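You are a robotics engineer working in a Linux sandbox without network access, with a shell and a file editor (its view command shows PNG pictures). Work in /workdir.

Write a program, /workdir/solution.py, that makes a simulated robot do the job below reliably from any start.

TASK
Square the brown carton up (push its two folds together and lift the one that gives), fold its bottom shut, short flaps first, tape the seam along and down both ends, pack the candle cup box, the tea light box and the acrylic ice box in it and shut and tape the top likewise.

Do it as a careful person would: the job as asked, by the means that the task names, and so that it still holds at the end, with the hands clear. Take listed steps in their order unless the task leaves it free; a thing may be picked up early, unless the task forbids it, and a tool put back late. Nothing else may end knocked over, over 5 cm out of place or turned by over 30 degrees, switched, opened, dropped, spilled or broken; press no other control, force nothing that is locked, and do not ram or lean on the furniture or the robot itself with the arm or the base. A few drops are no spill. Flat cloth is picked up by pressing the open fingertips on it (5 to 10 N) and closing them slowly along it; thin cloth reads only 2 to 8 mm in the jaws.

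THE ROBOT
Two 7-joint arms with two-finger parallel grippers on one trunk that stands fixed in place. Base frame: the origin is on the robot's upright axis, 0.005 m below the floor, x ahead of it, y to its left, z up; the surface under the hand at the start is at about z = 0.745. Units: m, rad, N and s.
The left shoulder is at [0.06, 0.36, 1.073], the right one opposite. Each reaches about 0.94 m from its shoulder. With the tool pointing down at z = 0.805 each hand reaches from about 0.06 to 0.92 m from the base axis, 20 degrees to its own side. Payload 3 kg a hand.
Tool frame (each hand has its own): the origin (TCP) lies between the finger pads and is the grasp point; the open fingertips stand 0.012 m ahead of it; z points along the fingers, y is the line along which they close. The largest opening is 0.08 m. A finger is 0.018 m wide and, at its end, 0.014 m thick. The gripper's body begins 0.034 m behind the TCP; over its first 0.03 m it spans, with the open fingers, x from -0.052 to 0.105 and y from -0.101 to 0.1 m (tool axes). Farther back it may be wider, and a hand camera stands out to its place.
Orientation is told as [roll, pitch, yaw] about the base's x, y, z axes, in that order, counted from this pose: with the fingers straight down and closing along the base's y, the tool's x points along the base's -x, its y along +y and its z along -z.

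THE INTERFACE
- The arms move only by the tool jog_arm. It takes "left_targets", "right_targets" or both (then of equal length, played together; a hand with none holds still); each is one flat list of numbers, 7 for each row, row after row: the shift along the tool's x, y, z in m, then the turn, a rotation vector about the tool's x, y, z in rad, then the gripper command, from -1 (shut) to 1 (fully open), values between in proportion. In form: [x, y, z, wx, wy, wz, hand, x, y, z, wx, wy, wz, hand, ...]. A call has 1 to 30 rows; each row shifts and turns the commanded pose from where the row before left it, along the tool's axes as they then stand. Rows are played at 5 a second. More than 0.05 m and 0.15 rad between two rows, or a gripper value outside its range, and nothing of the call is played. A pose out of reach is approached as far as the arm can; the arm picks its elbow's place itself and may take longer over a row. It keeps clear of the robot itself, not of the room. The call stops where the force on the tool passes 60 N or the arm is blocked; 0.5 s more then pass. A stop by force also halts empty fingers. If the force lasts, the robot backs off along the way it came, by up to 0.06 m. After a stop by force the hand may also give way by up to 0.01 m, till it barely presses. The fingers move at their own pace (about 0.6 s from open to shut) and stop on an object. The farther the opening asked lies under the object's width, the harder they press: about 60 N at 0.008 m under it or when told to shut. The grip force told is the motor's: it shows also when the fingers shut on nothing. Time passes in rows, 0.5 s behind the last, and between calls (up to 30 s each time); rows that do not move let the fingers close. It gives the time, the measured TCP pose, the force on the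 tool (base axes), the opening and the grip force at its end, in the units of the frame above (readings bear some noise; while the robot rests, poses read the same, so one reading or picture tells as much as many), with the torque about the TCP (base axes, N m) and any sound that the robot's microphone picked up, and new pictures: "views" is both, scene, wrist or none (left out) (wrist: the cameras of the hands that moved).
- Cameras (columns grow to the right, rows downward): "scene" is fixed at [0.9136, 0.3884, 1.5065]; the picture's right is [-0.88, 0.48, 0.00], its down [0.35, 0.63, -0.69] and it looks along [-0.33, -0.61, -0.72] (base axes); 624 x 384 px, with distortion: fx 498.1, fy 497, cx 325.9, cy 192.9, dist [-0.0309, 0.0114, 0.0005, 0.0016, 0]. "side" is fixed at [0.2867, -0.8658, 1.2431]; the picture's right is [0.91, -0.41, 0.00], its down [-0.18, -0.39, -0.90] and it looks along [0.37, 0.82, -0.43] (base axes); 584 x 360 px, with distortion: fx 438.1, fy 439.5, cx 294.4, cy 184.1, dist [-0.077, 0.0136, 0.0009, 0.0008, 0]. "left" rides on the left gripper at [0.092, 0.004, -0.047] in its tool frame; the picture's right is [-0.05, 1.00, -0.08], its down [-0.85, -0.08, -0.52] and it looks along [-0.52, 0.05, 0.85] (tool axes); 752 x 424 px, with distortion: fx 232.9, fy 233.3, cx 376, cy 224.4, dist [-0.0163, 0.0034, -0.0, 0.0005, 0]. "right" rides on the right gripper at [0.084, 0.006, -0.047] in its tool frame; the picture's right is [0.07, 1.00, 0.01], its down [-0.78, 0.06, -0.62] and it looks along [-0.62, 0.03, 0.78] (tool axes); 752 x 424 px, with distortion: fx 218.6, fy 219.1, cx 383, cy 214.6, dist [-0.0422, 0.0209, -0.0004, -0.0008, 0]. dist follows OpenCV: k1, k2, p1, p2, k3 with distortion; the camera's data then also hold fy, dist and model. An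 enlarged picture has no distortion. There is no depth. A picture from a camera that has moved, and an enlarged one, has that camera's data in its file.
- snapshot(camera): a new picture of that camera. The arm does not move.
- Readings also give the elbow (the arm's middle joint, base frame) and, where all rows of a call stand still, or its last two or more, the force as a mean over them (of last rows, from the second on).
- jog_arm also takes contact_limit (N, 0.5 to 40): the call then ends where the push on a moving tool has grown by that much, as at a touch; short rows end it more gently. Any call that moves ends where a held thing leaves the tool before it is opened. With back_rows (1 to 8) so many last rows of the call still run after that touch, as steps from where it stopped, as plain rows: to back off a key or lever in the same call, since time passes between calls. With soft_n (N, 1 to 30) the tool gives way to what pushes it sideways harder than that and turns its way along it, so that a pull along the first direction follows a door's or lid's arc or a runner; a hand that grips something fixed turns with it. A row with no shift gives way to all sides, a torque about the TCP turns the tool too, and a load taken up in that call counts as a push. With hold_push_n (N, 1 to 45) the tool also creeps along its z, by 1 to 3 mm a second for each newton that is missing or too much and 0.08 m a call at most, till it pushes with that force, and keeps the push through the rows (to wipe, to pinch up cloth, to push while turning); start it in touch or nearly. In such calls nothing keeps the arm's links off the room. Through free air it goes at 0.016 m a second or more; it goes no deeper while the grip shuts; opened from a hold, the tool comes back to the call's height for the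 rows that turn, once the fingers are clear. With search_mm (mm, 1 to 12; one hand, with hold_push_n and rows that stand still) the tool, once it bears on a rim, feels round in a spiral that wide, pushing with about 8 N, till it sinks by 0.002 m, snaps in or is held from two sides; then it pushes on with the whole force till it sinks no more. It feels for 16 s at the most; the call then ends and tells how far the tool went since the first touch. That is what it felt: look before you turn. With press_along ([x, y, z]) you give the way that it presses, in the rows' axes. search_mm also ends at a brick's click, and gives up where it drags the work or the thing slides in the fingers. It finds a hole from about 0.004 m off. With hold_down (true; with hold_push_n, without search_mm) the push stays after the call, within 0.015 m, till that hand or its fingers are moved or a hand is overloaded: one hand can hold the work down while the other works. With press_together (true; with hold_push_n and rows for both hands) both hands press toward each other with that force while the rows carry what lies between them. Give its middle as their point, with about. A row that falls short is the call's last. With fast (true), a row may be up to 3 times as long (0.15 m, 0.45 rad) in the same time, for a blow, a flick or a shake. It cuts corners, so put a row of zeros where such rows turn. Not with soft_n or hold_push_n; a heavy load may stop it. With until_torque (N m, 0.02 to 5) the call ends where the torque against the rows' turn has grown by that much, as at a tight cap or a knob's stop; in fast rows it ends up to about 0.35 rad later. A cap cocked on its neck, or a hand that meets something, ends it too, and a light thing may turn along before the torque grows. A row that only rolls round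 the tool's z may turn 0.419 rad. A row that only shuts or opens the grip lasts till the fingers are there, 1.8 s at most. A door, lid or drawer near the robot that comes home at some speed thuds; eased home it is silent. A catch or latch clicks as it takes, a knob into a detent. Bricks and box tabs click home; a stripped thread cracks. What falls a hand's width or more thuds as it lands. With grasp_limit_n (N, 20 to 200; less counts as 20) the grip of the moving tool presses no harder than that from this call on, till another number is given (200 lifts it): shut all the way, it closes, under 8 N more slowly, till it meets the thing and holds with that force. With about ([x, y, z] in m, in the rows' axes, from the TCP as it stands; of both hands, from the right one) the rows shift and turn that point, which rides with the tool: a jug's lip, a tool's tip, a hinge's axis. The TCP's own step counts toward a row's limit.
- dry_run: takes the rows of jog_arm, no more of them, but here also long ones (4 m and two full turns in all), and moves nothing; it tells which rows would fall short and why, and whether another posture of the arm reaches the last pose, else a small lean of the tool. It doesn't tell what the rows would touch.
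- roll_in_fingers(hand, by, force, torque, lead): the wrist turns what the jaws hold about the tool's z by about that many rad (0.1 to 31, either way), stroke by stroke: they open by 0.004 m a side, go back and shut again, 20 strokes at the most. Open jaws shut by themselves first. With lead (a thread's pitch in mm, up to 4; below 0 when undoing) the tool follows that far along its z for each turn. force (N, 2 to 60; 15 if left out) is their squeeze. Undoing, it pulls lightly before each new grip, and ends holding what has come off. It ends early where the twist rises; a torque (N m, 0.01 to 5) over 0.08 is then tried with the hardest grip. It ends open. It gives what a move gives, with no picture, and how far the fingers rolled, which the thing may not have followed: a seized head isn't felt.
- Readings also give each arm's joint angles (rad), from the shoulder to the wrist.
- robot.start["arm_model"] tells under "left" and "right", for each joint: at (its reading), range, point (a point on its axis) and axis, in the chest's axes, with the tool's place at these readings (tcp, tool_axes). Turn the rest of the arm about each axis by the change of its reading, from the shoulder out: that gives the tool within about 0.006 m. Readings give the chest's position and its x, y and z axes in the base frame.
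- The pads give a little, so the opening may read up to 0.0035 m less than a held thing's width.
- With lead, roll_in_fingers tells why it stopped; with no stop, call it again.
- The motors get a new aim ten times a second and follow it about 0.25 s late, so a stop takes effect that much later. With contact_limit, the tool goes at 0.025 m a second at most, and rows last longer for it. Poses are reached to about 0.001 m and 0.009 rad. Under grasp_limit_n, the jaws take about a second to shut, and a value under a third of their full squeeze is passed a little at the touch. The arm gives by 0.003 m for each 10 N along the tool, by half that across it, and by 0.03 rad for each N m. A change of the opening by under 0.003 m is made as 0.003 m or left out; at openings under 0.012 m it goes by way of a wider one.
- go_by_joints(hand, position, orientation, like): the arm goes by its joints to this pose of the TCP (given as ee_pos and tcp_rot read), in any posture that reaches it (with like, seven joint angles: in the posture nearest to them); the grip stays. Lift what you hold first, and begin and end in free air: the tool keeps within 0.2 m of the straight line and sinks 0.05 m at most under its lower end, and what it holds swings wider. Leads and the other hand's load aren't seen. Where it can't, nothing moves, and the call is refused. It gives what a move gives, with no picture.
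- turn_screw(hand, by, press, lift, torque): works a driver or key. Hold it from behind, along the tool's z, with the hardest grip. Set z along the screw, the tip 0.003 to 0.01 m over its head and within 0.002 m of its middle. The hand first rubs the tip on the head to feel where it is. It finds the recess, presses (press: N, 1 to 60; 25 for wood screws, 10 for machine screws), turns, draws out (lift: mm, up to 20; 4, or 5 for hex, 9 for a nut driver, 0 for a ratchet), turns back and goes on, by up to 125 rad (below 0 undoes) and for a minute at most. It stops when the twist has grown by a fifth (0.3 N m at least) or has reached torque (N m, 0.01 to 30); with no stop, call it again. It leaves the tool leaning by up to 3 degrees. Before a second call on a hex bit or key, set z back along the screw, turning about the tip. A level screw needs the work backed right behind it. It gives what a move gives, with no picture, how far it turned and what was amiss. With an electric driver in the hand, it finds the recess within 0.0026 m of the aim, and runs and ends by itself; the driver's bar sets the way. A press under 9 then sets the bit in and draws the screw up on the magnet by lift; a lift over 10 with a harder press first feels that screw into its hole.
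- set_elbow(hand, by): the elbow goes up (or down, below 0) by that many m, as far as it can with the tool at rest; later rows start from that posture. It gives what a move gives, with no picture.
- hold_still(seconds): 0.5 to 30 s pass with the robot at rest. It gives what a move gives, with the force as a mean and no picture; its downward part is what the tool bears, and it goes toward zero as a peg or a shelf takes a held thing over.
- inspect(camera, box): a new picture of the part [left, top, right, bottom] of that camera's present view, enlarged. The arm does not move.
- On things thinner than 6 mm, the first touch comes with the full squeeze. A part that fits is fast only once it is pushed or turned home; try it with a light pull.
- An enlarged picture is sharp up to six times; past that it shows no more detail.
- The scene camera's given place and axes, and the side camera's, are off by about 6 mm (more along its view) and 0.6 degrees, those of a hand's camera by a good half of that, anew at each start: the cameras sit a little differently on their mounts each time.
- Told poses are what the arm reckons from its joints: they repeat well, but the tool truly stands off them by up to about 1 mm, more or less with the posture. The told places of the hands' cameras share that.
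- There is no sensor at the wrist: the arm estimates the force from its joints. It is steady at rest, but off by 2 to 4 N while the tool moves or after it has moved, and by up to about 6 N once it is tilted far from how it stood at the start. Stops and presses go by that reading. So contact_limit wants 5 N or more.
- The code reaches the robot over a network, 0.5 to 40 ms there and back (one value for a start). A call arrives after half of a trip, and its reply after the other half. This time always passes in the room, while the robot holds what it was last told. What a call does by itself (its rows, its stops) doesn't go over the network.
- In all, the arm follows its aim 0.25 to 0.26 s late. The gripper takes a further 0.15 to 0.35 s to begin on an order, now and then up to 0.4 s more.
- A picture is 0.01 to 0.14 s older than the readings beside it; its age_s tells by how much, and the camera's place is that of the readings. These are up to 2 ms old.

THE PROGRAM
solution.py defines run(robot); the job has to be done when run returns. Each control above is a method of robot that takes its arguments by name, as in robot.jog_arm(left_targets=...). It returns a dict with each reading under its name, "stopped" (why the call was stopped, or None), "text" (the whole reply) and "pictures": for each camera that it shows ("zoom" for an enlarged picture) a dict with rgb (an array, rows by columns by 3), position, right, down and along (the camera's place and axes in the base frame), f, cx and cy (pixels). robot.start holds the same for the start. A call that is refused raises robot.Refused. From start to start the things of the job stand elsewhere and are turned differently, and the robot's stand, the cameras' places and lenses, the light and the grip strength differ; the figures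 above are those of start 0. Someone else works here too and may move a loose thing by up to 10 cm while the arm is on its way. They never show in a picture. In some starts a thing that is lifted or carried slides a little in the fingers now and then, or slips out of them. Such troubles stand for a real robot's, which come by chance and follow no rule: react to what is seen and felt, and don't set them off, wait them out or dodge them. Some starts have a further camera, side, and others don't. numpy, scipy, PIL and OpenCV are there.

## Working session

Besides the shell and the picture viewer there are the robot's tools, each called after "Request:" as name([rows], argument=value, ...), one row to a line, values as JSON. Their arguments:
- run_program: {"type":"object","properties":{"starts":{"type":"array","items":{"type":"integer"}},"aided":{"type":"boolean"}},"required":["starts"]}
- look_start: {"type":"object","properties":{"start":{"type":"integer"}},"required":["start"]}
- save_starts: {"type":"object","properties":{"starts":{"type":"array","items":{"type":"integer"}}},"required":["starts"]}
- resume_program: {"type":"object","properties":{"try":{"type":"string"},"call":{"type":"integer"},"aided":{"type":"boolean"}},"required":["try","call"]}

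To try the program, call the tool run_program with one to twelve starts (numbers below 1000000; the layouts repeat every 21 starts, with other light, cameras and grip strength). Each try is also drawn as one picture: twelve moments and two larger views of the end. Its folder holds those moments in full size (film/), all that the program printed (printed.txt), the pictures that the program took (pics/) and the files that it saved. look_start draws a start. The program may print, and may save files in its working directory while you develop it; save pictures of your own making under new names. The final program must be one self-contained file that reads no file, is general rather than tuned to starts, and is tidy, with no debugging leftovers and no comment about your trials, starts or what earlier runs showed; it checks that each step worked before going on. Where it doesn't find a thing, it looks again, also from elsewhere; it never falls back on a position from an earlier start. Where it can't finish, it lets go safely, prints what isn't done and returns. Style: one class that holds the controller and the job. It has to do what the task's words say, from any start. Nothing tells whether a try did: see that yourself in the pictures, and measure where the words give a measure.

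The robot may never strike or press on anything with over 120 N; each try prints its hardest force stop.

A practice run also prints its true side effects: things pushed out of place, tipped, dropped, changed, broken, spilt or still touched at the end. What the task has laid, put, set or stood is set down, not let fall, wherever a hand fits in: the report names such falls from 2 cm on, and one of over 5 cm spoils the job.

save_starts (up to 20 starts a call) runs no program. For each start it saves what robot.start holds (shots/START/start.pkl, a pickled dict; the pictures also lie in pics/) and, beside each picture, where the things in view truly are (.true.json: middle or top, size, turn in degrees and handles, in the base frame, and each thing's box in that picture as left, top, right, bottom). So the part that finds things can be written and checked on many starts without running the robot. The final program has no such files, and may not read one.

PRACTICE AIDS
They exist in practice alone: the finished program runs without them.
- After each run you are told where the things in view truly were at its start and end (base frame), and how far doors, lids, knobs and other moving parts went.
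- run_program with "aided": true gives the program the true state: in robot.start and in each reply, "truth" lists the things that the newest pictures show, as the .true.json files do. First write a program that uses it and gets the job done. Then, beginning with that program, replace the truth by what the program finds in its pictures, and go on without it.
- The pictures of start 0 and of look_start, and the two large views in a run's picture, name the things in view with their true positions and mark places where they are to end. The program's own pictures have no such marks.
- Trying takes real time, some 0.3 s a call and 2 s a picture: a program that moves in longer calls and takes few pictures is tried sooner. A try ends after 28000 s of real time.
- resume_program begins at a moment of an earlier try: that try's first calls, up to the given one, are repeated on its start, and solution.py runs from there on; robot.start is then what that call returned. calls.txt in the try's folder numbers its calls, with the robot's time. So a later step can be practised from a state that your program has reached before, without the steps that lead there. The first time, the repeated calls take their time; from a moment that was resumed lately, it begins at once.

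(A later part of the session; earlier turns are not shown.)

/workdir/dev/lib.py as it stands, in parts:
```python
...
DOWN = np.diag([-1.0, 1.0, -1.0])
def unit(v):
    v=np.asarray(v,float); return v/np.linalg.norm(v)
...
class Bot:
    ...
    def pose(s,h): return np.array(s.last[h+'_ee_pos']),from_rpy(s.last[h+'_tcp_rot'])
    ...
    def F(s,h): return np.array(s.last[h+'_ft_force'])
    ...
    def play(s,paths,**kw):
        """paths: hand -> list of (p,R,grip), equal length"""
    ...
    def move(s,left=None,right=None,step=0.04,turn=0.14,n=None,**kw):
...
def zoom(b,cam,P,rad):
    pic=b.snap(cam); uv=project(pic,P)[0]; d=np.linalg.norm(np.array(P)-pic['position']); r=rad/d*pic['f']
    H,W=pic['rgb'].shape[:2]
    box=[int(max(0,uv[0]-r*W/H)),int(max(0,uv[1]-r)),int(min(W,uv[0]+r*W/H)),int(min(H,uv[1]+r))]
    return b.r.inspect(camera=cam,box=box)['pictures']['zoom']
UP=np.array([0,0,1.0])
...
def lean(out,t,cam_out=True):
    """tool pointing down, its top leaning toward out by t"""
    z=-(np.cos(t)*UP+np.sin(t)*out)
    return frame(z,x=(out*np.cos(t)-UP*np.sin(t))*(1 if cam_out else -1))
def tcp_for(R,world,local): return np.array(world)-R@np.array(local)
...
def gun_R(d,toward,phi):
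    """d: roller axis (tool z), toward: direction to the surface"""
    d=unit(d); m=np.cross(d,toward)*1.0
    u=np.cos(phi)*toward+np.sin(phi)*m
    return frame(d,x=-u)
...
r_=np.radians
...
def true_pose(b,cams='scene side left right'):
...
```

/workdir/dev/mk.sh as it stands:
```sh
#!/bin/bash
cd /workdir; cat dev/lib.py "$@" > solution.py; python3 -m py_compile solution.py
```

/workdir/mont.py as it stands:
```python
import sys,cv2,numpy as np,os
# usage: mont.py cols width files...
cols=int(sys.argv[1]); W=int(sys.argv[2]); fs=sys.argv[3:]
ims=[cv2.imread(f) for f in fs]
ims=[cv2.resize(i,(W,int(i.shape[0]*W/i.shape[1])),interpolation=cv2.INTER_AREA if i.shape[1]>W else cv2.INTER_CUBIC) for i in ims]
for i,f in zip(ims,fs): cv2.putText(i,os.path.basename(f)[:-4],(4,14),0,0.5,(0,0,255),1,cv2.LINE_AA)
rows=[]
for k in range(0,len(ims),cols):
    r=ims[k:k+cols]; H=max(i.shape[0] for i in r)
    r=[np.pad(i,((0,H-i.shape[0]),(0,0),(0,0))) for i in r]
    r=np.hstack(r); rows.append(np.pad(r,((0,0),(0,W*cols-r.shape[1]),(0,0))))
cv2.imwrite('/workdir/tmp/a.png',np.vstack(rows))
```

Request:
resume_program(try="030_start0", call=228, aided=true)

```text
start 0: the program ran to its end; ended at 223 s after 33 calls; force stops 0; side effects: carton taper is still touched; picture: runs/033_start0/film.png
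truly, at the start (base frame, m): brown carton middle [0.578, -0.151, 0.747], turned -114.0 degrees; candle cup box middle [0.765, 0.006, 0.766], turned -137.0 degrees; brown carton inside top [0.537, -0.133, 0.816], turned -114.0 degrees; tea light box middle [0.529, 0.085, 0.764], turned 107.0 degrees; acrylic ice box middle [0.431, 0.057, 0.765], turned -87.0 degrees; brown carton back top flap middle [0.601, -0.309, 0.755], turned to 0.0 degrees (shut 90.0, open 0.0); brown carton right top flap middle [0.587, -0.333, 0.749], turned to -0.0 degrees (shut 90.0, open 0.0); brown carton back wall middle [0.523, -0.275, 0.755], turned to 178.0 degrees (shut 90.0, open 0.0); brown carton right wall middle [0.512, -0.3, 0.749], turned to 2.0 degrees (shut 90.0, open 0.0); red tape gun middle [0.661, -0.464, 0.774], turned 61.0 degrees; brown carton front top flap middle [0.655, -0.185, 0.747], turned to 0.0 degrees (shut 90.0, open 0.0); brown carton left top flap middle [0.663, -0.158, 0.753], turned to 0.0 degrees (shut 90.0, open 0.0); brown carton back bottom flap middle [0.445, -0.241, 0.755], turned to 0.0 degrees (shut 90.0, open 0.0); brown carton left wall middle [0.589, -0.126, 0.753], turned to 2.0 degrees (shut 90.0, open 0.0); brown carton right bottom flap middle [0.438, -0.267, 0.749], turned to -0.0 degrees (shut 90.0, open 0.0); brown carton front bottom flap middle [0.5, -0.117, 0.747], turned to 0.0 degrees (shut 90.0, open 0.0)
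truly, at the end (base frame, m): brown carton middle [0.542, -0.172, 0.864], turned 1.0 degrees; candle cup box middle [0.765, 0.006, 0.766], turned -137.0 degrees; brown carton inside top [0.541, -0.103, 0.909], turned 1.0 degrees; tea light box middle [0.529, 0.085, 0.764], turned 107.0 degrees; acrylic ice box middle [0.403, 0.075, 0.765], turned -115.0 degrees; red tape gun middle [0.625, -0.1, 1.05], turned -179.0 degrees; brown carton left bottom flap middle [0.482, -0.105, 0.911], turned to 90.0 degrees (shut 90.0, open 0.0); brown carton front bottom flap middle [0.542, -0.138, 0.914], turned to 90.3 degrees (shut 90.0, open 0.0); brown carton back bottom flap middle [0.547, -0.068, 0.914], turned to 90.3 degrees (shut 90.0, open 0.0); brown carton left wall middle [0.448, -0.104, 0.864], turned to 87.1 degrees (shut 90.0, open 0.0); brown carton right bottom flap middle [0.607, -0.1, 0.911], turned to 90.0 degrees (shut 90.0, open 0.0); brown carton back wall middle [0.546, -0.033, 0.864], turned to 92.9 degrees (shut 90.0, open 0.0); brown carton left top flap middle [0.447, -0.104, 0.783], turned to -1.1 degrees (shut 90.0, open 0.0); brown carton right wall middle [0.641, -0.101, 0.864], turned to 87.1 degrees (shut 90.0, open 0.0); brown carton front top flap middle [0.542, -0.171, 0.779], turned to 1.4 degrees (shut 90.0, open 0.0); brown carton back top flap middle [0.546, -0.034, 0.779], turned to 1.4 degrees (shut 90.0, open 0.0)
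truly, parts that move: brown carton back top flap turns from 90 (shut) to 0 (open) degrees: 0 at the start, 0 to 1.4 on the way, 1.4 at the end; brown carton right top flap turns from 90 (shut) to 0 (open) degrees: -0 at the start, -0 to -0 on the way, -0 at the end; brown carton back wall turns from 90 (shut) to 0 (open) degrees: 178 at the start, 92.9 to 178 on the way, 92.9 at the end; brown carton right wall turns from 90 (shut) to 0 (open) degrees: 2 at the start, 2 to 87.1 on the way, 87.1 at the end; brown carton front top flap turns from 90 (shut) to 0 (open) degrees: 0 at the start, 0 to 1.8 on the way, 1.4 at the end; brown carton left top flap turns from 90 (shut) to 0 (open) degrees: 0 at the start, -1.1 to 0 on the way, -1.1 at the end; brown carton back bottom flap turns from 90 (shut) to 0 (open) degrees: 0 at the start, 0 to 90.4 on the way, 90.3 at the end; brown carton left wall turns from 90 (shut) to 0 (open) degrees: 2 at the start, 2 to 87.1 on the way, 87.1 at the end
   th 87.1 bb=90 fb=90 lb=90 rb=90 bt=1 ft=2 lt=-1 mid [ 0.545 -0.103  0.864] yaw 1 T [ 0.  0. -1.] err 0.001
free roller 0.1412 0.0053 [-0.1  0.1 -3.1] [-0.14  0.04  0.16] L [ 1.5  0.  13.9] 0.0221
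near roller 0.1162 0.0055 [ 0.8 -0.1 -3.2] [-0.12  0.16  0.11] L [ 1.5  0.3 13.8] 0.0221
NOTE ['heard: rip']
press roller 0.1113 0.0050 [ 2.1 -0.1 -3.3] [-0.11 -0.24  0.16] L [ 1.2  0.4 13.8] 0.0221
up roller 0.1111 0.0490 [ 1.7 -0.7 -3. ] [-0.12 -0.06  0.13] L [ 1.1  0.3 13.9] 0.0221
c1 roller 0.1079 0.0604 [ 1.1  0.  -3.3] [0.05 0.18 0.12] L [ 1.4  0.2 13.7] 0.0221
c2 roller 0.0999 0.0671 [ 1.3 -0.5 -4.1] [0.04 0.13 0.02] L [ 1.4  0.2 13.8] 0.0221
c3 roller 0.0886 0.0662 [ 1.6 -1.  -4.2] [0.07 0.13 0.13] L [ 1.5  0.1 13.8] 0.0221
NOTE ['heard: snap, rip']
c4 roller 0.0823 0.0645 [ 5.4 -1.3  4.4] [-0.05  0.23 -0.02] L [ 1.3  0.5 13.7] 0.0218
NOTE ['heard: rip, rip']
top roller 0.0379 0.0641 [ 1.4 -0.8  4.9] [0.11 0.68 0.12] L [ 0.9  0.5 13.7] 0.0221
NOTE ['heard: rip']
top2 roller -0.0062 0.0640 [0.3 0.4 3.6] [ 0.04  0.72 -0.22] L [ 0.8  0.2 13.6] 0.0221
left off roller -0.0063 0.0641 [0.  0.3 4.1] [ 0.02  0.84 -0.23] L [ 0.8 -1.1 -0.2] 0.0221
   th 87.1 bb=90 fb=90 lb=90 rb=90 bt=1 ft=1 lt=-1 mid [ 0.544 -0.103  0.864] yaw 1 T [-0.  0. -1.] err 0.001
```

```bash
cd /workdir && tail -1 runs/033_start0/calls.txt; python3 mont.py 2 700 $(ls runs/033_start0/pics/*zoom.png | tail -2)
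```

```text
261 223.4 s inspect
```

View /workdir/tmp/a.png

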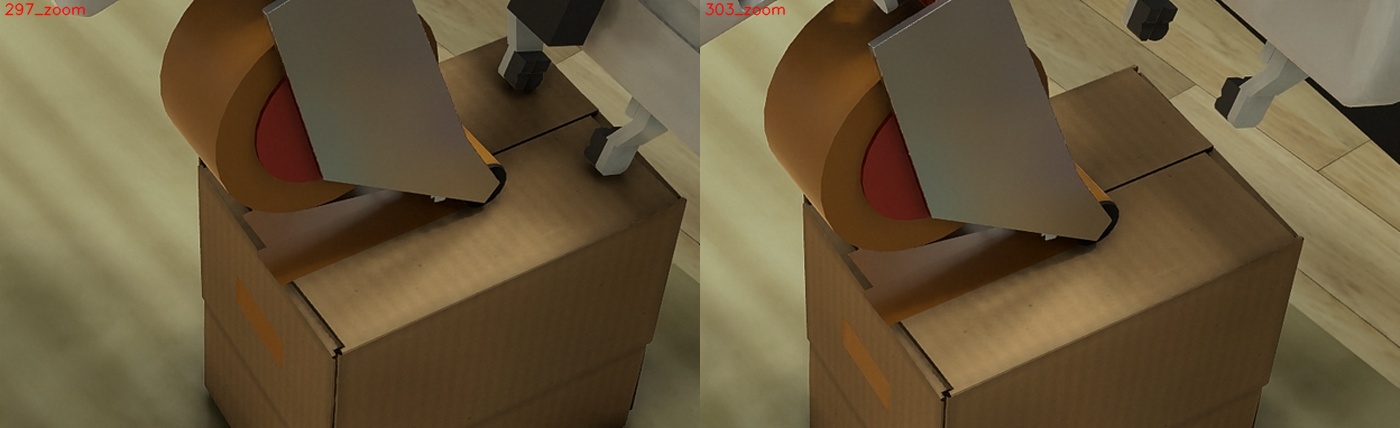

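```bash
cd /workdir && cat > dev/e14.py <<'EOF'
ROLLER=np.array([-0.1807,-0.0327,0.0])
def run(robot):
    b=Bot(robot); b.quiet=True
    mid,C,th0,fl=true_pose(b,'scene side')
    S=unit([C[0,0],C[1,0],0]); S*=np.sign(S[0]); N=np.cross(UP,S)
    def at(x,z,a):
        R=gun_R(N,-UP,r_(a)); return (mid+S*x+UP*z-R@ROLLER,R)
    def st(tag):
        p,R=b.pose('right'); q=p+R@ROLLER-mid
        print(tag,'roller %.4f %.4f'%(q@S,q[2]),b.F('right'))
    b.move(left=([0.45,0.15,1.1],DOWN))
    x=-0.006
    for gap in(0.012,0.024):
        b.move(right=at(x,0.072,15)); x-=gap; b.move(right=at(x,0.072,15),step=0.01); st('moved %.3f'%gap)
        b.move(right=at(x,0.063,15),step=0.004); x-=0.008; b.move(right=at(x,0.063,15),step=0.004); st('down')
    zoom(b,'scene',mid+UP*0.05,0.1)
    for z in np.arange(0.08,0.2,0.012):
        o=b.move(right=at(x,z,15),step=0.006); st('lift')
        if z>0.09 and z<0.1: zoom(b,'scene',mid+UP*0.05,0.1)
        if 'snap' in o['text']: break
    zoom(b,'scene',mid+UP*0.05,0.1)
    b.move(right=at(x,0.2,15)); zoom(b,'scene',mid+UP*0.05,0.1); true_pose(b,'scene side')
EOF
dev/mk.sh dev/e14.py
```

```text
(no output)
```

Request:
resume_program(try="033_start0", call=261, aided=true)

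```text
start 0: the program ran to its end; ended at 243 s after 30 calls; force stops 0; side effects: carton taper is still touched; picture: runs/034_start0/film.png
truly, at the start (base frame, m): brown carton middle [0.578, -0.151, 0.747], turned -114.0 degrees; candle cup box middle [0.765, 0.006, 0.766], turned -137.0 degrees; brown carton inside top [0.537, -0.133, 0.816], turned -114.0 degrees; tea light box middle [0.529, 0.085, 0.764], turned 107.0 degrees; acrylic ice box middle [0.431, 0.057, 0.765], turned -87.0 degrees; brown carton back top flap middle [0.601, -0.309, 0.755], turned to 0.0 degrees (shut 90.0, open 0.0); brown carton right top flap middle [0.587, -0.333, 0.749], turned to -0.0 degrees (shut 90.0, open 0.0); brown carton back wall middle [0.523, -0.275, 0.755], turned to 178.0 degrees (shut 90.0, open 0.0); brown carton right wall middle [0.512, -0.3, 0.749], turned to 2.0 degrees (shut 90.0, open 0.0); red tape gun middle [0.661, -0.464, 0.774], turned 61.0 degrees; brown carton front top flap middle [0.655, -0.185, 0.747], turned to 0.0 degrees (shut 90.0, open 0.0); brown carton left top flap middle [0.663, -0.158, 0.753], turned to 0.0 degrees (shut 90.0, open 0.0); brown carton back bottom flap middle [0.445, -0.241, 0.755], turned to 0.0 degrees (shut 90.0, open 0.0); brown carton left wall middle [0.589, -0.126, 0.753], turned to 2.0 degrees (shut 90.0, open 0.0); brown carton right bottom flap middle [0.438, -0.267, 0.749], turned to -0.0 degrees (shut 90.0, open 0.0); brown carton front bottom flap middle [0.5, -0.117, 0.747], turned to 0.0 degrees (shut 90.0, open 0.0)
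truly, at the end (base frame, m): brown carton middle [0.542, -0.172, 0.864], turned 1.0 degrees; candle cup box middle [0.765, 0.006, 0.766], turned -137.0 degrees; brown carton inside top [0.541, -0.103, 0.909], turned 1.0 degrees; tea light box middle [0.529, 0.085, 0.764], turned 107.0 degrees; acrylic ice box middle [0.403, 0.075, 0.765], turned -115.0 degrees; red tape gun middle [0.571, -0.102, 1.186], turned -179.0 degrees; brown carton back bottom flap middle [0.547, -0.068, 0.914], turned to 90.3 degrees (shut 90.0, open 0.0); brown carton back wall middle [0.546, -0.034, 0.864], turned to 92.9 degrees (shut 90.0, open 0.0); brown carton front bottom flap middle [0.542, -0.138, 0.914], turned to 90.3 degrees (shut 90.0, open 0.0); brown carton left bottom flap middle [0.482, -0.106, 0.911], turned to 90.0 degrees (shut 90.0, open 0.0); brown carton right bottom flap middle [0.607, -0.1, 0.911], turned to 90.0 degrees (shut 90.0, open 0.0); brown carton left wall middle [0.448, -0.104, 0.864], turned to 87.1 degrees (shut 90.0, open 0.0); brown carton right wall middle [0.641, -0.101, 0.864], turned to 87.1 degrees (shut 90.0, open 0.0); brown carton back top flap middle [0.546, -0.034, 0.779], turned to 1.3 degrees (shut 90.0, open 0.0); brown carton left top flap middle [0.447, -0.104, 0.783], turned to -1.1 degrees (shut 90.0, open 0.0); brown carton right top flap middle [0.642, -0.101, 0.783], turned to -0.8 degrees (shut 90.0, open 0.0)
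truly, parts that move: brown carton back top flap turns from 90 (shut) to 0 (open) degrees: 0 at the start, 0 to 1.4 on the way, 1.3 at the end; brown carton right top flap turns from 90 (shut) to 0 (open) degrees: -0 at the start, -0.8 to -0 on the way, -0.8 at the end; brown carton back wall turns from 90 (shut) to 0 (open) degrees: 178 at the start, 92.9 to 178 on the way, 92.9 at the end; brown carton right wall turns from 90 (shut) to 0 (open) degrees: 2 at the start, 2 to 87.1 on the way, 87.1 at the end; brown carton front top flap turns from 90 (shut) to 0 (open) degrees: 0 at the start, 0 to 1.8 on the way, 1.5 at the end; brown carton left top flap turns from 90 (shut) to 0 (open) degrees: 0 at the start, -1.1 to 0 on the way, -1.1 at the end; brown carton back bottom flap turns from 90 (shut) to 0 (open) degrees: 0 at the start, 0 to 90.4 on the way, 90.3 at the end; brown carton left wall turns from 90 (shut) to 0 (open) degrees: 2 at the start, 2 to 87.1 on the way, 87.1 at the end
   th 87.1 bb=90 fb=90 lb=90 rb=90 bt=1 ft=1 lt=-1 mid [ 0.544 -0.103  0.864] yaw 1 T [-0.  0. -1.] err 0.001
moved 0.012 roller -0.0154 0.0682 [-0.3  0.6 -3.5]
NOTE ['heard: rip']
down roller -0.0253 0.0638 [1.  0.4 5.7]
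moved 0.024 roller -0.0479 0.0675 [ 1.5 -0.8 -3.9]
NOTE ['heard: rip']
down roller -0.0573 0.0641 [2.5 1.  6.6]
lift roller -0.0556 0.0763 [ 0.3  0.6 -4.5]
lift roller -0.0552 0.0879 [ 0.9  0.7 -4.1]
lift roller -0.0557 0.1004 [ 1.   0.3 -3.4]
lift roller -0.0560 0.1128 [ 0.9  0.4 -3.9]
lift roller -0.0563 0.1244 [ 0.6  0.3 -3.8]
lift roller -0.0564 0.1367 [ 0.3  0.3 -3.6]
lift roller -0.0559 0.1491 [-0.6 -0.5 -3.6]
NOTE ['heard: snap']
lift roller -0.0559 0.1606 [ 0.1 -0.5 -3.1]
   th 87.1 bb=90 fb=90 lb=90 rb=90 bt=1 lt=-1 rt=-1 mid [ 0.544 -0.103  0.864] yaw 1 T [-0.  0. -1.] err 0.001
```

```bash
cd /workdir && python3 mont.py 2 700 $(ls runs/034_start0/pics/*zoom.png | tail -4)
```

```text
(no output)
```

View /workdir/tmp/a.png

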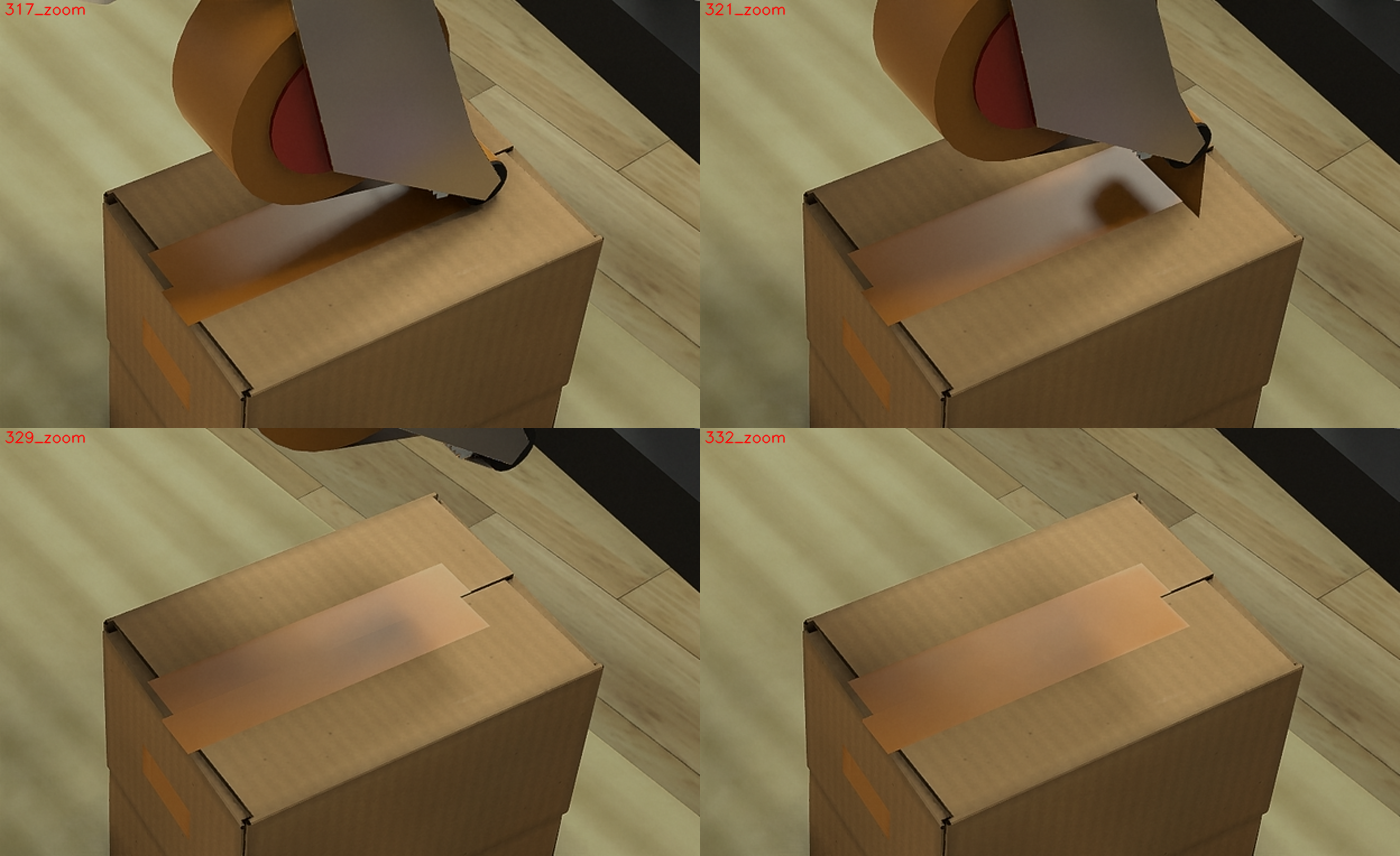

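```bash
cd /workdir && cat > dev/e15.py <<'EOF'
ROLLER=np.array([-0.1807,-0.0327,0.0])
def run(robot):
    b=Bot(robot); b.quiet=True
    mid,C,th0,fl=true_pose(b,'scene side')
    S=unit([C[0,0],C[1,0],0]); S*=np.sign(S[0]); N=np.cross(UP,S)
    def at(x,z,a):
        R=gun_R(N,-UP,r_(a)); return (mid+S*x+UP*z-R@ROLLER,R)
    cur=[0.14,0.007,40]
    def go(x,z,a,step=0.008):
        c=np.array(cur); t=np.array([x,z,a]); n=int(max(np.hypot(*(t-c)[:2])/step,abs(t-c)[2]/5))+1
        b.play({'right':[at(*(c+(t-c)*k/n))+(-1.0,) for k in range(1,n+1)]}); cur[:]=t
        p,R=b.pose('right'); q=p+R@ROLLER-mid
        print(x,z,a,'| %.4f %.4f'%(q@S,q[2]),b.F('right'))
    b.move(right=([0.6,-0.42,1.05],DOWN)); b.move(right=([0.6,-0.3,1.1],at(0,0,-70)[1])); b.move(right=at(0.17,0.1,10))
    b.move(right=at(*cur))
    go(0.115,0.007,40); go(0.105,0.007,40,0.004); go(0.105,0.048,40); go(0.101,0.063,35,0.005); go(0.091,0.068,25,0.005); go(0.088,0.0635,20,0.003)
    go(-0.005,0.0635,10)
    b.move(left=(b.cmd['left'][0]+UP*0.06,),step=0.02)
    RL=lean(N,r_(15)); tip=np.array([0,0,0.012]); P=lambda h: tcp_for(RL,mid+S*0.05+UP*(0.0538+h+0.002),tip)
    b.move(left=(b.cmd['left'][0]+N*0.2+UP*0.03,RL,-0.3))
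    go(-0.088,0.063,-40)
    b.move(left=(P(0.08)+N*0.12,)); b.move(left=(P(0.03),)); b.move(left=(P(-0.007),),step=0.01); print(b.F('left'))
    go(-0.097,0.062,-50,0.004); go(-0.105,0.054,-55,0.004); go(-0.106,0.044,-55,0.004); go(-0.106,0.005,-55)
    zoom(b,'side',mid+UP*0.03-S*0.09,0.08)
    for a in(-45,-38,-31,-24,-17):
        go(-0.106,0.005,a)
        if 'snap' in b.last['text']: break
    zoom(b,'side',mid+UP*0.03-S*0.09,0.08)
    go(-0.13,0.01,cur[2]); go(-0.13,0.15,-10,0.03)
    b.move(left=(P(0.15)+N*0.15,))
    zoom(b,'side',mid+UP*0.03,0.1); zoom(b,'scene',mid+UP*0.03,0.1); true_pose(b,'scene side')
EOF
dev/mk.sh dev/e15.py
```

```text
(no output)
```

Request:
resume_program(try="030_start0", call=228, aided=true)

```text
start 0: the program crashed; ended at 226 s after 30 calls; force stops 1, the hardest at 68 N; side effects: carton back bottom is still touched; carton taper is still touched; picture: runs/035_start0/film.png
truly, at the start (base frame, m): brown carton middle [0.578, -0.151, 0.747], turned -114.0 degrees; candle cup box middle [0.765, 0.006, 0.766], turned -137.0 degrees; brown carton inside top [0.537, -0.133, 0.816], turned -114.0 degrees; tea light box middle [0.529, 0.085, 0.764], turned 107.0 degrees; acrylic ice box middle [0.431, 0.057, 0.765], turned -87.0 degrees; brown carton back top flap middle [0.601, -0.309, 0.755], turned to 0.0 degrees (shut 90.0, open 0.0); brown carton right top flap middle [0.587, -0.333, 0.749], turned to -0.0 degrees (shut 90.0, open 0.0); brown carton back wall middle [0.523, -0.275, 0.755], turned to 178.0 degrees (shut 90.0, open 0.0); brown carton right wall middle [0.512, -0.3, 0.749], turned to 2.0 degrees (shut 90.0, open 0.0); red tape gun middle [0.661, -0.464, 0.774], turned 61.0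 degrees; brown carton front top flap middle [0.655, -0.185, 0.747], turned to 0.0 degrees (shut 90.0, open 0.0); brown carton left top flap middle [0.663, -0.158, 0.753], turned to 0.0 degrees (shut 90.0, open 0.0); brown carton back bottom flap middle [0.445, -0.241, 0.755], turned to 0.0 degrees (shut 90.0, open 0.0); brown carton left wall middle [0.589, -0.126, 0.753], turned to 2.0 degrees (shut 90.0, open 0.0); brown carton right bottom flap middle [0.438, -0.267, 0.749], turned to -0.0 degrees (shut 90.0, open 0.0); brown carton front bottom flap middle [0.5, -0.117, 0.747], turned to 0.0 degrees (shut 90.0, open 0.0)
truly, at the end (base frame, m): brown carton middle [0.551, -0.166, 0.864], turned 0.0 degrees; candle cup box middle [0.765, 0.006, 0.766], turned -137.0 degrees; brown carton inside top [0.551, -0.097, 0.909], turned 0.0 degrees; tea light box middle [0.529, 0.085, 0.764], turned 107.0 degrees; acrylic ice box middle [0.403, 0.075, 0.765], turned -115.0 degrees; brown carton right bottom flap middle [0.617, -0.095, 0.911], turned to 90.1 degrees (shut 90.0, open 0.0); brown carton back bottom flap middle [0.557, -0.062, 0.914], turned to 90.4 degrees (shut 90.0, open 0.0); red tape gun middle [0.421, -0.097, 1.05], turned 5.0 degrees; brown carton front bottom flap middle [0.551, -0.132, 0.914], turned to 90.4 degrees (shut 90.0, open 0.0); brown carton right wall middle [0.651, -0.096, 0.864], turned to 87.1 degrees (shut 90.0, open 0.0); brown carton back wall middle [0.557, -0.027, 0.864], turned to 92.9 degrees (shut 90.0, open 0.0); brown carton left bottom flap middle [0.492, -0.098, 0.911], turned to 90.1 degrees (shut 90.0, open 0.0); brown carton right top flap middle [0.652, -0.097, 0.783], turned to -0.8 degrees (shut 90.0, open 0.0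); brown carton left wall middle [0.457, -0.097, 0.864], turned to 87.1 degrees (shut 90.0, open 0.0); brown carton back top flap middle [0.557, -0.03, 0.779], turned to 3.4 degrees (shut 90.0, open 0.0); brown carton front top flap middle [0.551, -0.167, 0.779], turned to -1.2 degrees (shut 90.0, open 0.0)
truly, parts that move: brown carton back top flap turns from 90 (shut) to 0 (open) degrees: 0 at the start, -0.3 to 3.4 on the way, 3.4 at the end; brown carton right top flap turns from 90 (shut) to 0 (open) degrees: -0 at the start, -0.9 to -0 on the way, -0.8 at the end; brown carton back wall turns from 90 (shut) to 0 (open) degrees: 178 at the start, 92.9 to 178 on the way, 92.9 at the end; brown carton right wall turns from 90 (shut) to 0 (open) degrees: 2 at the start, 2 to 87.1 on the way, 87.1 at the end; brown carton front top flap turns from 90 (shut) to 0 (open) degrees: 0 at the start, -1.2 to 3 on the way, -1.2 at the end; brown carton left top flap turns from 90 (shut) to 0 (open) degrees: 0 at the start, -1.1 to 0 on the way, -1.1 at the end; brown carton back bottom flap turns from 90 (shut) to 0 (open) degrees: 0 at the start, 0 to 90.4 on the way, 90.4 at the end; brown carton left wall turns from 90 (shut) to 0 (open) degrees: 2 at the start, 2 to 87.1 on the way, 87.1 at the end
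   th 87.1 bb=90 fb=90 lb=90 rb=90 bt=1 ft=2 lt=-1 mid [ 0.545 -0.103  0.864] yaw 1 T [ 0.  0. -1.] err 0.001
0.115 0.007 40 | 0.1167 0.0048 [ 0.7  0.9 -2.5]
NOTE ['heard: rip']
0.105 0.007 40 | 0.1106 0.0037 [ 6.6  0.8 -2.8]
NOTE ['heard: rip']
0.105 0.048 40 | 0.1099 0.0436 [ 4.3  0.  -4.2]
NOTE ['heard: rip']
0.101 0.063 35 | 0.1023 0.0614 [ 1.8 -0.1 -3.1]
0.091 0.068 25 | 0.0919 0.0664 [ 0.2  0.1 -2.9]
0.088 0.0635 20 | 0.0870 0.0643 [ 1.4 -1.7  0.6]
NOTE ['heard: rip, rip']
-0.005 0.0635 10 | -0.0056 0.0639 [ 1.6 -1.   3.9]
NOTE ['heard: rip, rip']
-0.088 0.063 -40 | -0.0837 0.0641 [ 1.4 -0.8  2.7]
[-4.5  0.2 23.8]
-0.097 0.062 -50 | -0.0939 0.0638 [2.  0.5 1.7]
-0.105 0.054 -55 | -0.0979 0.0632 [-1.1  0.6  9.9]
-0.106 0.044 -55 | -0.0970 0.0577 [-3.3  0.3 15.1]
NOTE ['heard: rip']
-0.106 0.005 -55 | -0.0925 0.0230 [-3.   0.5 17.7]
-0.106 0.005 -45 | -0.0899 0.0225 [-1.6 -0.2 19.6]
NOTE ['heard: rip']
-0.106 0.005 -38 | -0.0877 0.0228 [-1.9  0.8 21.7]
-0.106 0.005 -31 | -0.0942 0.0213 [-26.3  -2.1  28.2]
-0.106 0.005 -24 | -0.0881 0.0285 [-1.4 -1.1  9.1]
Traceback (most recent call last):
  File "solution.py", line 195, in run
    go(-0.106,0.005,a)
    ~~^^^^^^^^^^^^^^^^
  File "solution.py", line 180, in go
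    b.play({'right':[at(*(c+(t-c)*k/n))+(-1.0,) for k in range(1,n+1)]}); cur[:]=t
    ~~~~~~^^^^^^^^^^^^^^^^^^^^^^^^^^^^^^^^^^^^^^^^^^^^^^^^^^^^^^^^^^^^^^
  File "solution.py", line 54, in play
    o=s.take(s.r.jog_arm(**args,**k))
             ~~~~~~~~~~~^^^^^^^^^^^^
Refused: row 1 steps farther than a row can; nothing moved
```

```bash
cd /workdir && python3 mont.py 2 700 $(ls runs/035_start0/pics/*zoom.png | tail -1) $(ls runs/035_start0/film/*.png | tail -1)
```

```text
(no output)
```

View /workdir/tmp/a.png

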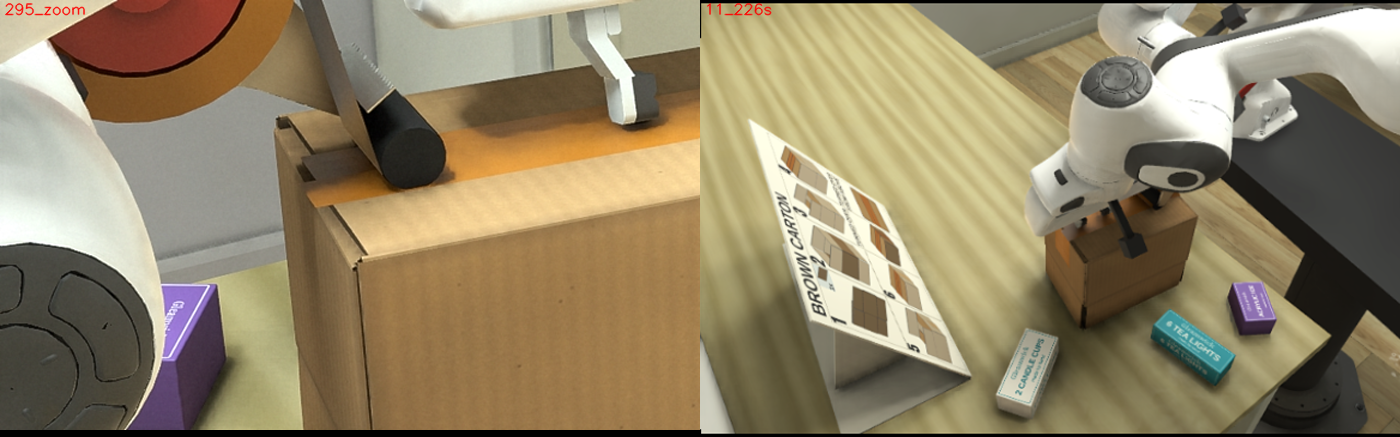

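```bash
cd /workdir && sed -n '229,256p' runs/035_start0/calls.txt | tr '\n' ';' && cat > dev/e16.py <<'EOF'
ROLLER=np.array([-0.1807,-0.0327,0.0])
def run(robot):
    b=Bot(robot); b.quiet=True
    mid,C,th0,fl=true_pose(b,'scene side')
    S=unit([C[0,0],C[1,0],0]); S*=np.sign(S[0]); N=np.cross(UP,S)
    def at(x,z,a):
        R=gun_R(N,-UP,r_(a)); return (mid+S*x+UP*z-R@ROLLER,R)
    cur=[-0.088,0.063,-40]
    def go(x,z,a,step=0.008):
        c=np.array(cur); t=np.array([x,z,a]); n=int(max(np.hypot(*(t-c)[:2])/step,abs(t-c)[2]/5))+1
        b.play({'right':[at(*(c+(t-c)*k/n))+(-1.0,) for k in range(1,n+1)]}); cur[:]=t
        p,R=b.pose('right'); q=p+R@ROLLER-mid
        print(x,z,a,'| %.4f %.4f'%(q@S,q[2]),b.F('right'))
    go(-0.099,0.063,-48,0.004); go(-0.117,0.064,-55,0.005); go(-0.117,0.040,-55); go(-0.105,0.040,-55,0.004);  go(-0.105,0.005,-55)
    zoom(b,'side',mid+UP*0.03-S*0.09,0.08)
    for a in(-47,-40,-34,-28,-22):
        go(-0.106,0.005,a)
        if 'snap' in b.last['text'] or np.linalg.norm(b.F('right'))>20: break
    zoom(b,'side',mid+UP*0.03-S*0.09,0.08)
    go(-0.13,0.01,cur[2]); go(-0.13,0.15,-10,0.03)
    b.move(left=(b.cmd['left'][0]+UP*0.15+N*0.15,))
    zoom(b,'side',mid+UP*0.03,0.1); zoom(b,'scene',mid+UP*0.03,0.1); true_pose(b,'scene side')
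EOF
dev/mk.sh dev/e16.py
```

```text
229 187.7 s snapshot;230 187.7 s snapshot;231 189.8 s jog_arm;232 192.7 s jog_arm;233 195.2 s jog_arm;234 196.5 s jog_arm;235 197.8 s jog_arm;236 198.9 s jog_arm;237 200.6 s jog_arm;238 201.9 s jog_arm;239 203.0 s jog_arm;240 203.9 s jog_arm;241 206.8 s jog_arm;242 207.9 s jog_arm;243 210.9 s jog_arm;244 213.6 s jog_arm;245 214.9 s jog_arm;246 216.2 s jog_arm;247 217.5 s jog_arm;248 218.6 s jog_arm;249 219.7 s jog_arm;250 220.8 s jog_arm;251 222.3 s jog_arm;252 222.3 s snapshot;253 222.4 s inspect;254 223.5 s jog_arm;255 224.4 s jog_arm;256 225.4 s jog_arm;
```

Request:
resume_program(try="035_start0", call=247, aided=true)

```text
start 0: the program ran to its end; ended at 229 s after 21 calls; force stops 0; side effects: carton taper is still touched; picture: runs/036_start0/film.png
truly, at the start (base frame, m): brown carton middle [0.578, -0.151, 0.747], turned -114.0 degrees; candle cup box middle [0.765, 0.006, 0.766], turned -137.0 degrees; brown carton inside top [0.537, -0.133, 0.816], turned -114.0 degrees; tea light box middle [0.529, 0.085, 0.764], turned 107.0 degrees; acrylic ice box middle [0.431, 0.057, 0.765], turned -87.0 degrees; brown carton back top flap middle [0.601, -0.309, 0.755], turned to 0.0 degrees (shut 90.0, open 0.0); brown carton right top flap middle [0.587, -0.333, 0.749], turned to -0.0 degrees (shut 90.0, open 0.0); brown carton back wall middle [0.523, -0.275, 0.755], turned to 178.0 degrees (shut 90.0, open 0.0); brown carton right wall middle [0.512, -0.3, 0.749], turned to 2.0 degrees (shut 90.0, open 0.0); red tape gun middle [0.661, -0.464, 0.774], turned 61.0 degrees; brown carton front top flap middle [0.655, -0.185, 0.747], turned to 0.0 degrees (shut 90.0, open 0.0); brown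 carton left top flap middle [0.663, -0.158, 0.753], turned to 0.0 degrees (shut 90.0, open 0.0); brown carton back bottom flap middle [0.445, -0.241, 0.755], turned to 0.0 degrees (shut 90.0, open 0.0); brown carton left wall middle [0.589, -0.126, 0.753], turned to 2.0 degrees (shut 90.0, open 0.0); brown carton right bottom flap middle [0.438, -0.267, 0.749], turned to -0.0 degrees (shut 90.0, open 0.0); brown carton front bottom flap middle [0.5, -0.117, 0.747], turned to 0.0 degrees (shut 90.0, open 0.0)
truly, at the end (base frame, m): brown carton middle [0.558, -0.164, 0.864], turned 3.0 degrees; candle cup box middle [0.765, 0.006, 0.766], turned -137.0 degrees; brown carton inside top [0.554, -0.095, 0.909], turned 3.0 degrees; tea light box middle [0.529, 0.085, 0.764], turned 107.0 degrees; acrylic ice box middle [0.403, 0.075, 0.765], turned -115.0 degrees; red tape gun middle [0.439, -0.114, 1.16], turned -45.0 degrees; brown carton back bottom flap middle [0.558, -0.06, 0.914], turned to 90.4 degrees (shut 90.0, open 0.0); brown carton right bottom flap middle [0.619, -0.09, 0.911], turned to 90.0 degrees (shut 90.0, open 0.0); brown carton back wall middle [0.556, -0.025, 0.864], turned to 92.8 degrees (shut 90.0, open 0.0); brown carton left bottom flap middle [0.495, -0.1, 0.911], turned to 90.0 degrees (shut 90.0, open 0.0); brown carton front bottom flap middle [0.556, -0.13, 0.914], turned to 90.3 degrees (shut 90.0, open 0.0); brown carton right wall middle [0.654, -0.089, 0.864], turned to 87.2 degrees (shut 90.0, open 0.0); brown carton left wall middle [0.46, -0.1, 0.864], turned to 87.2 degrees (shut 90.0, open 0.0); brown carton back top flap middle [0.556, -0.026, 0.779], turned to 1.7 degrees (shut 90.0, open 0.0); brown carton right top flap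 middle [0.654, -0.089, 0.783], turned to -0.8 degrees (shut 90.0, open 0.0); brown carton left top flap middle [0.46, -0.1, 0.783], turned to -1.1 degrees (shut 90.0, open 0.0)
truly, parts that move: brown carton back top flap turns from 90 (shut) to 0 (open) degrees: 0 at the start, -0.5 to 1.7 on the way, 1.7 at the end; brown carton right top flap turns from 90 (shut) to 0 (open) degrees: -0 at the start, -0.9 to -0 on the way, -0.8 at the end; brown carton back wall turns from 90 (shut) to 0 (open) degrees: 178 at the start, 92.8 to 178 on the way, 92.8 at the end; brown carton right wall turns from 90 (shut) to 0 (open) degrees: 2 at the start, 2 to 87.2 on the way, 87.2 at the end; brown carton front top flap turns from 90 (shut) to 0 (open) degrees: 0 at the start, 0 to 3.1 on the way, 1 at the end; brown carton left top flap turns from 90 (shut) to 0 (open) degrees: 0 at the start, -1.1 to 0 on the way, -1.1 at the end; brown carton back bottom flap turns from 90 (shut) to 0 (open) degrees: 0 at the start, 0 to 90.4 on the way, 90.4 at the end; brown carton left wall turns from 90 (shut) to 0 (open) degrees: 2 at the start, 2 to 87.2 on the way, 87.2 at the end
   th 87.1 bb=90 fb=90 lb=90 rb=90 ft=3 rt=-1 mid [ 0.544 -0.105  0.864] yaw 1 T [-0.  0. -1.] err 0.001
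-0.099 0.063 -48 | -0.1019 0.0616 [-1.3  0.7  0.8]
SHORT ['right hand out of reach, approached as far as the arm can: row 4 (row 4: joint 4 at its end (1 is at the shoulder); short by 0.01 m and 0.035 rad)']
-0.117 0.064 -55 | -0.1142 0.0606 [-0.2 -0.2 -3.9]
SHORT ['right hand out of reach, approached as far as the arm can: row 1 (row 1: joint 4 at its end (1 is at the shoulder); short by 0.011 m and 0.035 rad)']
-0.117 0.04 -55 | -0.1133 0.0609 [-0.3  0.1 -3.7]
SHORT ['right hand out of reach, approached as far as the arm can: row 1 (row 1: joint 4 at its end (1 is at the shoulder); short by 0.009 m and 0.017 rad)']
-0.105 0.04 -55 | -0.1121 0.0466 [ 0.2 -0.6 -3.5]
NOTE ['heard: rip']
-0.105 0.005 -55 | -0.1018 0.0245 [-32.2  -2.   30.7]
-0.106 0.005 -47 | -0.1039 0.0233 [-34.6  -3.6  34.9]
-0.13 0.01 -47.0 | -0.1293 0.0096 [-0.3 -0.5 -2.9]
NOTE ['the left forearm leant on something, up to 33 N', 'heard: snap']
-0.13 0.15 -10 | -0.1314 0.1513 [-4.6 -3.1 -3.5]
NOTE ['the left forearm leant on something, up to 6 N']
   th 87.2 bb=90 fb=90 lb=90 rb=90 bt=2 lt=-1 rt=-1 mid [ 0.557 -0.095  0.864] yaw 3 T [-0.  0. -1.] err 0.001
```

```bash
cd /workdir && cat > dev/e17.py <<'EOF'
ROLLER=np.array([-0.1807,-0.0327,0.0])
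def run(robot):
    b=Bot(robot); b.quiet=True
    b.move(left=(b.cmd['left'][0]+[0.06,0,0],),step=0.01); print(b.F('left'))
    mid,C,th0,fl=true_pose(b,'scene side')
    S=unit([C[0,0],C[1,0],0]); S*=np.sign(S[0]); N=np.cross(UP,S)
    def at(x,z,a):
        R=gun_R(N,-UP,r_(a)); return (mid+S*x+UP*z-R@ROLLER,R)
    cur=[0.13,0.007,10]
    def go(x,z,a,step=0.008):
        c=np.array(cur); t=np.array([x,z,a]); n=int(max(np.hypot(*(t-c)[:2])/step,abs(t-c)[2]/5))+1
        b.play({'right':[at(*(c+(t-c)*k/n))+(-1.0,) for k in range(1,n+1)]}); cur[:]=t
        p,R=b.pose('right'); q=p+R@ROLLER-mid
        print(x,z,a,'| %.4f %.4f'%(q@S,q[2]),b.F('right'))
        assert not b.short and np.linalg.norm(b.F('right'))<30
    b.move(right=([0.6,-0.42,1.05],DOWN)); b.move(right=([0.6,-0.3,1.1],at(0,0,-70)[1])); b.move(right=at(0.14,0.1,10))
    b.move(right=at(*cur))
    go(0.115,0.007,10); go(0.104,0.007,10,0.004); go(0.104,0.048,10); go(0.104,0.066,10,0.005); go(0.091,0.069,10,0.005); go(0.089,0.0635,10,0.003)
    go(-0.005,0.0635,10)
    b.move(left=(b.cmd['left'][0]+UP*0.06,),step=0.02)
    RL=lean(N,r_(15)); tip=np.array([0,0,0.012]); P=lambda h: tcp_for(RL,mid+S*0.06+UP*(0.0538+h+0.002),tip)
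    b.move(left=(b.cmd['left'][0]+N*0.2+UP*0.03,RL,-0.3))
    go(-0.088,0.062,-45)
    b.move(left=(P(0.08)+N*0.12,)); b.move(left=(P(0.03),)); b.move(left=(P(-0.005),),step=0.01); print(b.F('left'))
    go(-0.097,0.061,-52,0.004); go(-0.117,0.064,-62,0.005); go(-0.117,0.041,-65); go(-0.106,0.041,-65,0.004);  go(-0.106,0.005,-65)
    zoom(b,'side',mid+UP*0.03-S*0.09,0.08)
    for a in(-50,-42,-36,-30,-24):
        go(-0.107,0.005,a)
        if 'snap' in b.last['text'] or np.linalg.norm(b.F('right'))>15: break
    zoom(b,'side',mid+UP*0.03-S*0.09,0.08)
    go(-0.13,0.01,cur[2]); b.move(left=(b.cmd['left'][0]+UP*0.1+N*0.2,)); go(-0.13,0.15,-10,0.03)
    zoom(b,'side',mid+UP*0.03,0.1); zoom(b,'scene',mid+UP*0.03,0.1); true_pose(b,'scene side')
EOF
dev/mk.sh dev/e17.py
```

```text
(no output)
```

Request:
resume_program(try="030_start0", call=228, aided=true)

```text
start 0: the program ran to its end; ended at 234 s after 41 calls; force stops 0; side effects: carton taper is still touched; picture: runs/037_start0/film.png
truly, at the start (base frame, m): brown carton middle [0.578, -0.151, 0.747], turned -114.0 degrees; candle cup box middle [0.765, 0.006, 0.766], turned -137.0 degrees; brown carton inside top [0.537, -0.133, 0.816], turned -114.0 degrees; tea light box middle [0.529, 0.085, 0.764], turned 107.0 degrees; acrylic ice box middle [0.431, 0.057, 0.765], turned -87.0 degrees; brown carton back top flap middle [0.601, -0.309, 0.755], turned to 0.0 degrees (shut 90.0, open 0.0); brown carton right top flap middle [0.587, -0.333, 0.749], turned to -0.0 degrees (shut 90.0, open 0.0); brown carton back wall middle [0.523, -0.275, 0.755], turned to 178.0 degrees (shut 90.0, open 0.0); brown carton right wall middle [0.512, -0.3, 0.749], turned to 2.0 degrees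 (shut 90.0, open 0.0); red tape gun middle [0.661, -0.464, 0.774], turned 61.0 degrees; brown carton front top flap middle [0.655, -0.185, 0.747], turned to 0.0 degrees (shut 90.0, open 0.0); brown carton left top flap middle [0.663, -0.158, 0.753], turned to 0.0 degrees (shut 90.0, open 0.0); brown carton back bottom flap middle [0.445, -0.241, 0.755], turned to 0.0 degrees (shut 90.0, open 0.0); brown carton left wall middle [0.589, -0.126, 0.753], turned to 2.0 degrees (shut 90.0, open 0.0); brown carton right bottom flap middle [0.438, -0.267, 0.749], turned to -0.0 degrees (shut 90.0, open 0.0); brown carton front bottom flap middle [0.5, -0.117, 0.747], turned to 0.0 degrees (shut 90.0, open 0.0)
truly, at the end (base frame, m): brown carton middle [0.601, -0.147, 0.864], turned 1.0 degrees; candle cup box middle [0.765, 0.006, 0.766], turned -137.0 degrees; brown carton inside top [0.599, -0.078, 0.909], turned 1.0 degrees; tea light box middle [0.529, 0.085, 0.764], turned 107.0 degrees; acrylic ice box middle [0.403, 0.075, 0.765], turned -115.0 degrees; red tape gun middle [0.499, -0.104, 1.16], turned 0.0 degrees; brown carton back bottom flap middle [0.605, -0.043, 0.914], turned to 90.4 degrees (shut 90.0, open 0.0); brown carton back wall middle [0.604, -0.009, 0.864], turned to 92.9 degrees (shut 90.0, open 0.0); brown carton right bottom flap middle [0.665, -0.075, 0.911], turned to 90.0 degrees (shut 90.0, open 0.0); brown carton right wall middle [0.699, -0.076, 0.864], turned to 87.1 degrees (shut 90.0, open 0.0); brown carton left bottom flap middle [0.54, -0.081, 0.911], turned to 90.0 degrees (shut 90.0, open 0.0); brown carton front bottom flap middle [0.6, -0.113, 0.914], turned to 90.3 degrees (shut 90.0, open 0.0); brown carton back top flap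 middle [0.604, -0.01, 0.779], turned to 1.4 degrees (shut 90.0, open 0.0); brown carton left wall middle [0.506, -0.08, 0.864], turned to 87.1 degrees (shut 90.0, open 0.0); brown carton right top flap middle [0.7, -0.076, 0.783], turned to -0.8 degrees (shut 90.0, open 0.0); brown carton left top flap middle [0.505, -0.08, 0.783], turned to -1.1 degrees (shut 90.0, open 0.0)
truly, parts that move: brown carton back top flap turns from 90 (shut) to 0 (open) degrees: 0 at the start, -0.4 to 1.4 on the way, 1.4 at the end; brown carton right top flap turns from 90 (shut) to 0 (open) degrees: -0 at the start, -0.9 to -0 on the way, -0.8 at the end; brown carton back wall turns from 90 (shut) to 0 (open) degrees: 178 at the start, 92.9 to 178 on the way, 92.9 at the end; brown carton right wall turns from 90 (shut) to 0 (open) degrees: 2 at the start, 2 to 87.1 on the way, 87.1 at the end; brown carton front top flap turns from 90 (shut) to 0 (open) degrees: 0 at the start, 0 to 1.7 on the way, 0.9 at the end; brown carton left top flap turns from 90 (shut) to 0 (open) degrees: 0 at the start, -1.1 to 0 on the way, -1.1 at the end; brown carton back bottom flap turns from 90 (shut) to 0 (open) degrees: 0 at the start, 0 to 90.4 on the way, 90.4 at the end; brown carton left wall turns from 90 (shut) to 0 (open) degrees: 2 at the start, 2 to 87.1 on the way, 87.1 at the end
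[-3.7  2.  14.5]
   th 87.1 bb=90 fb=90 lb=90 rb=90 ft=1 lt=-1 mid [ 0.603 -0.104  0.864] yaw 1 T [ 0.  0. -1.] err 0.001
0.115 0.007 10 | 0.1165 0.0050 [ 1.1 -0.1 -3.4]
NOTE ['heard: rip']
0.104 0.007 10 | 0.1123 0.0040 [ 5.8  0.1 -3. ]
NOTE ['heard: rip']
0.104 0.048 10 | 0.1122 0.0445 [ 6.  -0.7 -4.3]
0.104 0.066 10 | 0.1054 0.0639 [ 0.3 -0.4 -3.4]
0.091 0.069 10 | 0.0927 0.0675 [ 1.7 -0.8 -2.9]
NOTE ['heard: rip']
0.089 0.0635 10 | 0.0891 0.0644 [ 1.5 -1.   4.4]
NOTE ['heard: rip, rip']
-0.005 0.0635 10 | -0.0057 0.0642 [2.5 0.5 5.8]
NOTE ['heard: rip, rip']
-0.088 0.062 -45 | -0.0829 0.0642 [1.  0.4 4.3]
[-3.8  2.7 19.7]
-0.097 0.061 -52 | -0.0926 0.0638 [1.1 0.9 3.5]
-0.117 0.064 -62 | -0.1164 0.0606 [ 0.7 -0.3 -3.1]
-0.117 0.041 -65 | -0.1156 0.0390 [-0.1 -0.3 -4.1]
NOTE ['heard: rip']
-0.106 0.041 -65 | -0.1087 0.0360 [-7.3 -1.5 -2.7]
NOTE ['heard: rip']
-0.106 0.005 -65 | -0.1085 0.0008 [-6.8 -0.4 -1.2]
-0.107 0.005 -50 | -0.1098 0.0008 [-4.  -0.9 -4.9]
-0.107 0.005 -42 | -0.1096 0.0006 [-3.3  0.2 -4.3]
NOTE ['heard: snap']
-0.107 0.005 -36 | -0.1121 0.0003 [-6.8 -0.6 -2.3]
-0.13 0.01 -36.0 | -0.1292 0.0076 [ 0.8 -0.5 -3.1]
-0.13 0.15 -10 | -0.1283 0.1478 [-0.1 -0.2 -3.6]
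   th 87.1 bb=90 fb=90 lb=90 rb=90 bt=1 lt=-1 rt=-1 mid [ 0.602 -0.078  0.864] yaw 1 T [-0. -0. -1.] err 0.001
```

```bash
cd /workdir && tail -1 runs/037_start0/calls.txt; python3 mont.py 2 700 $(ls runs/037_start0/pics/*zoom.png | tail -4)
```

```text
269 234.1 s snapshot
```

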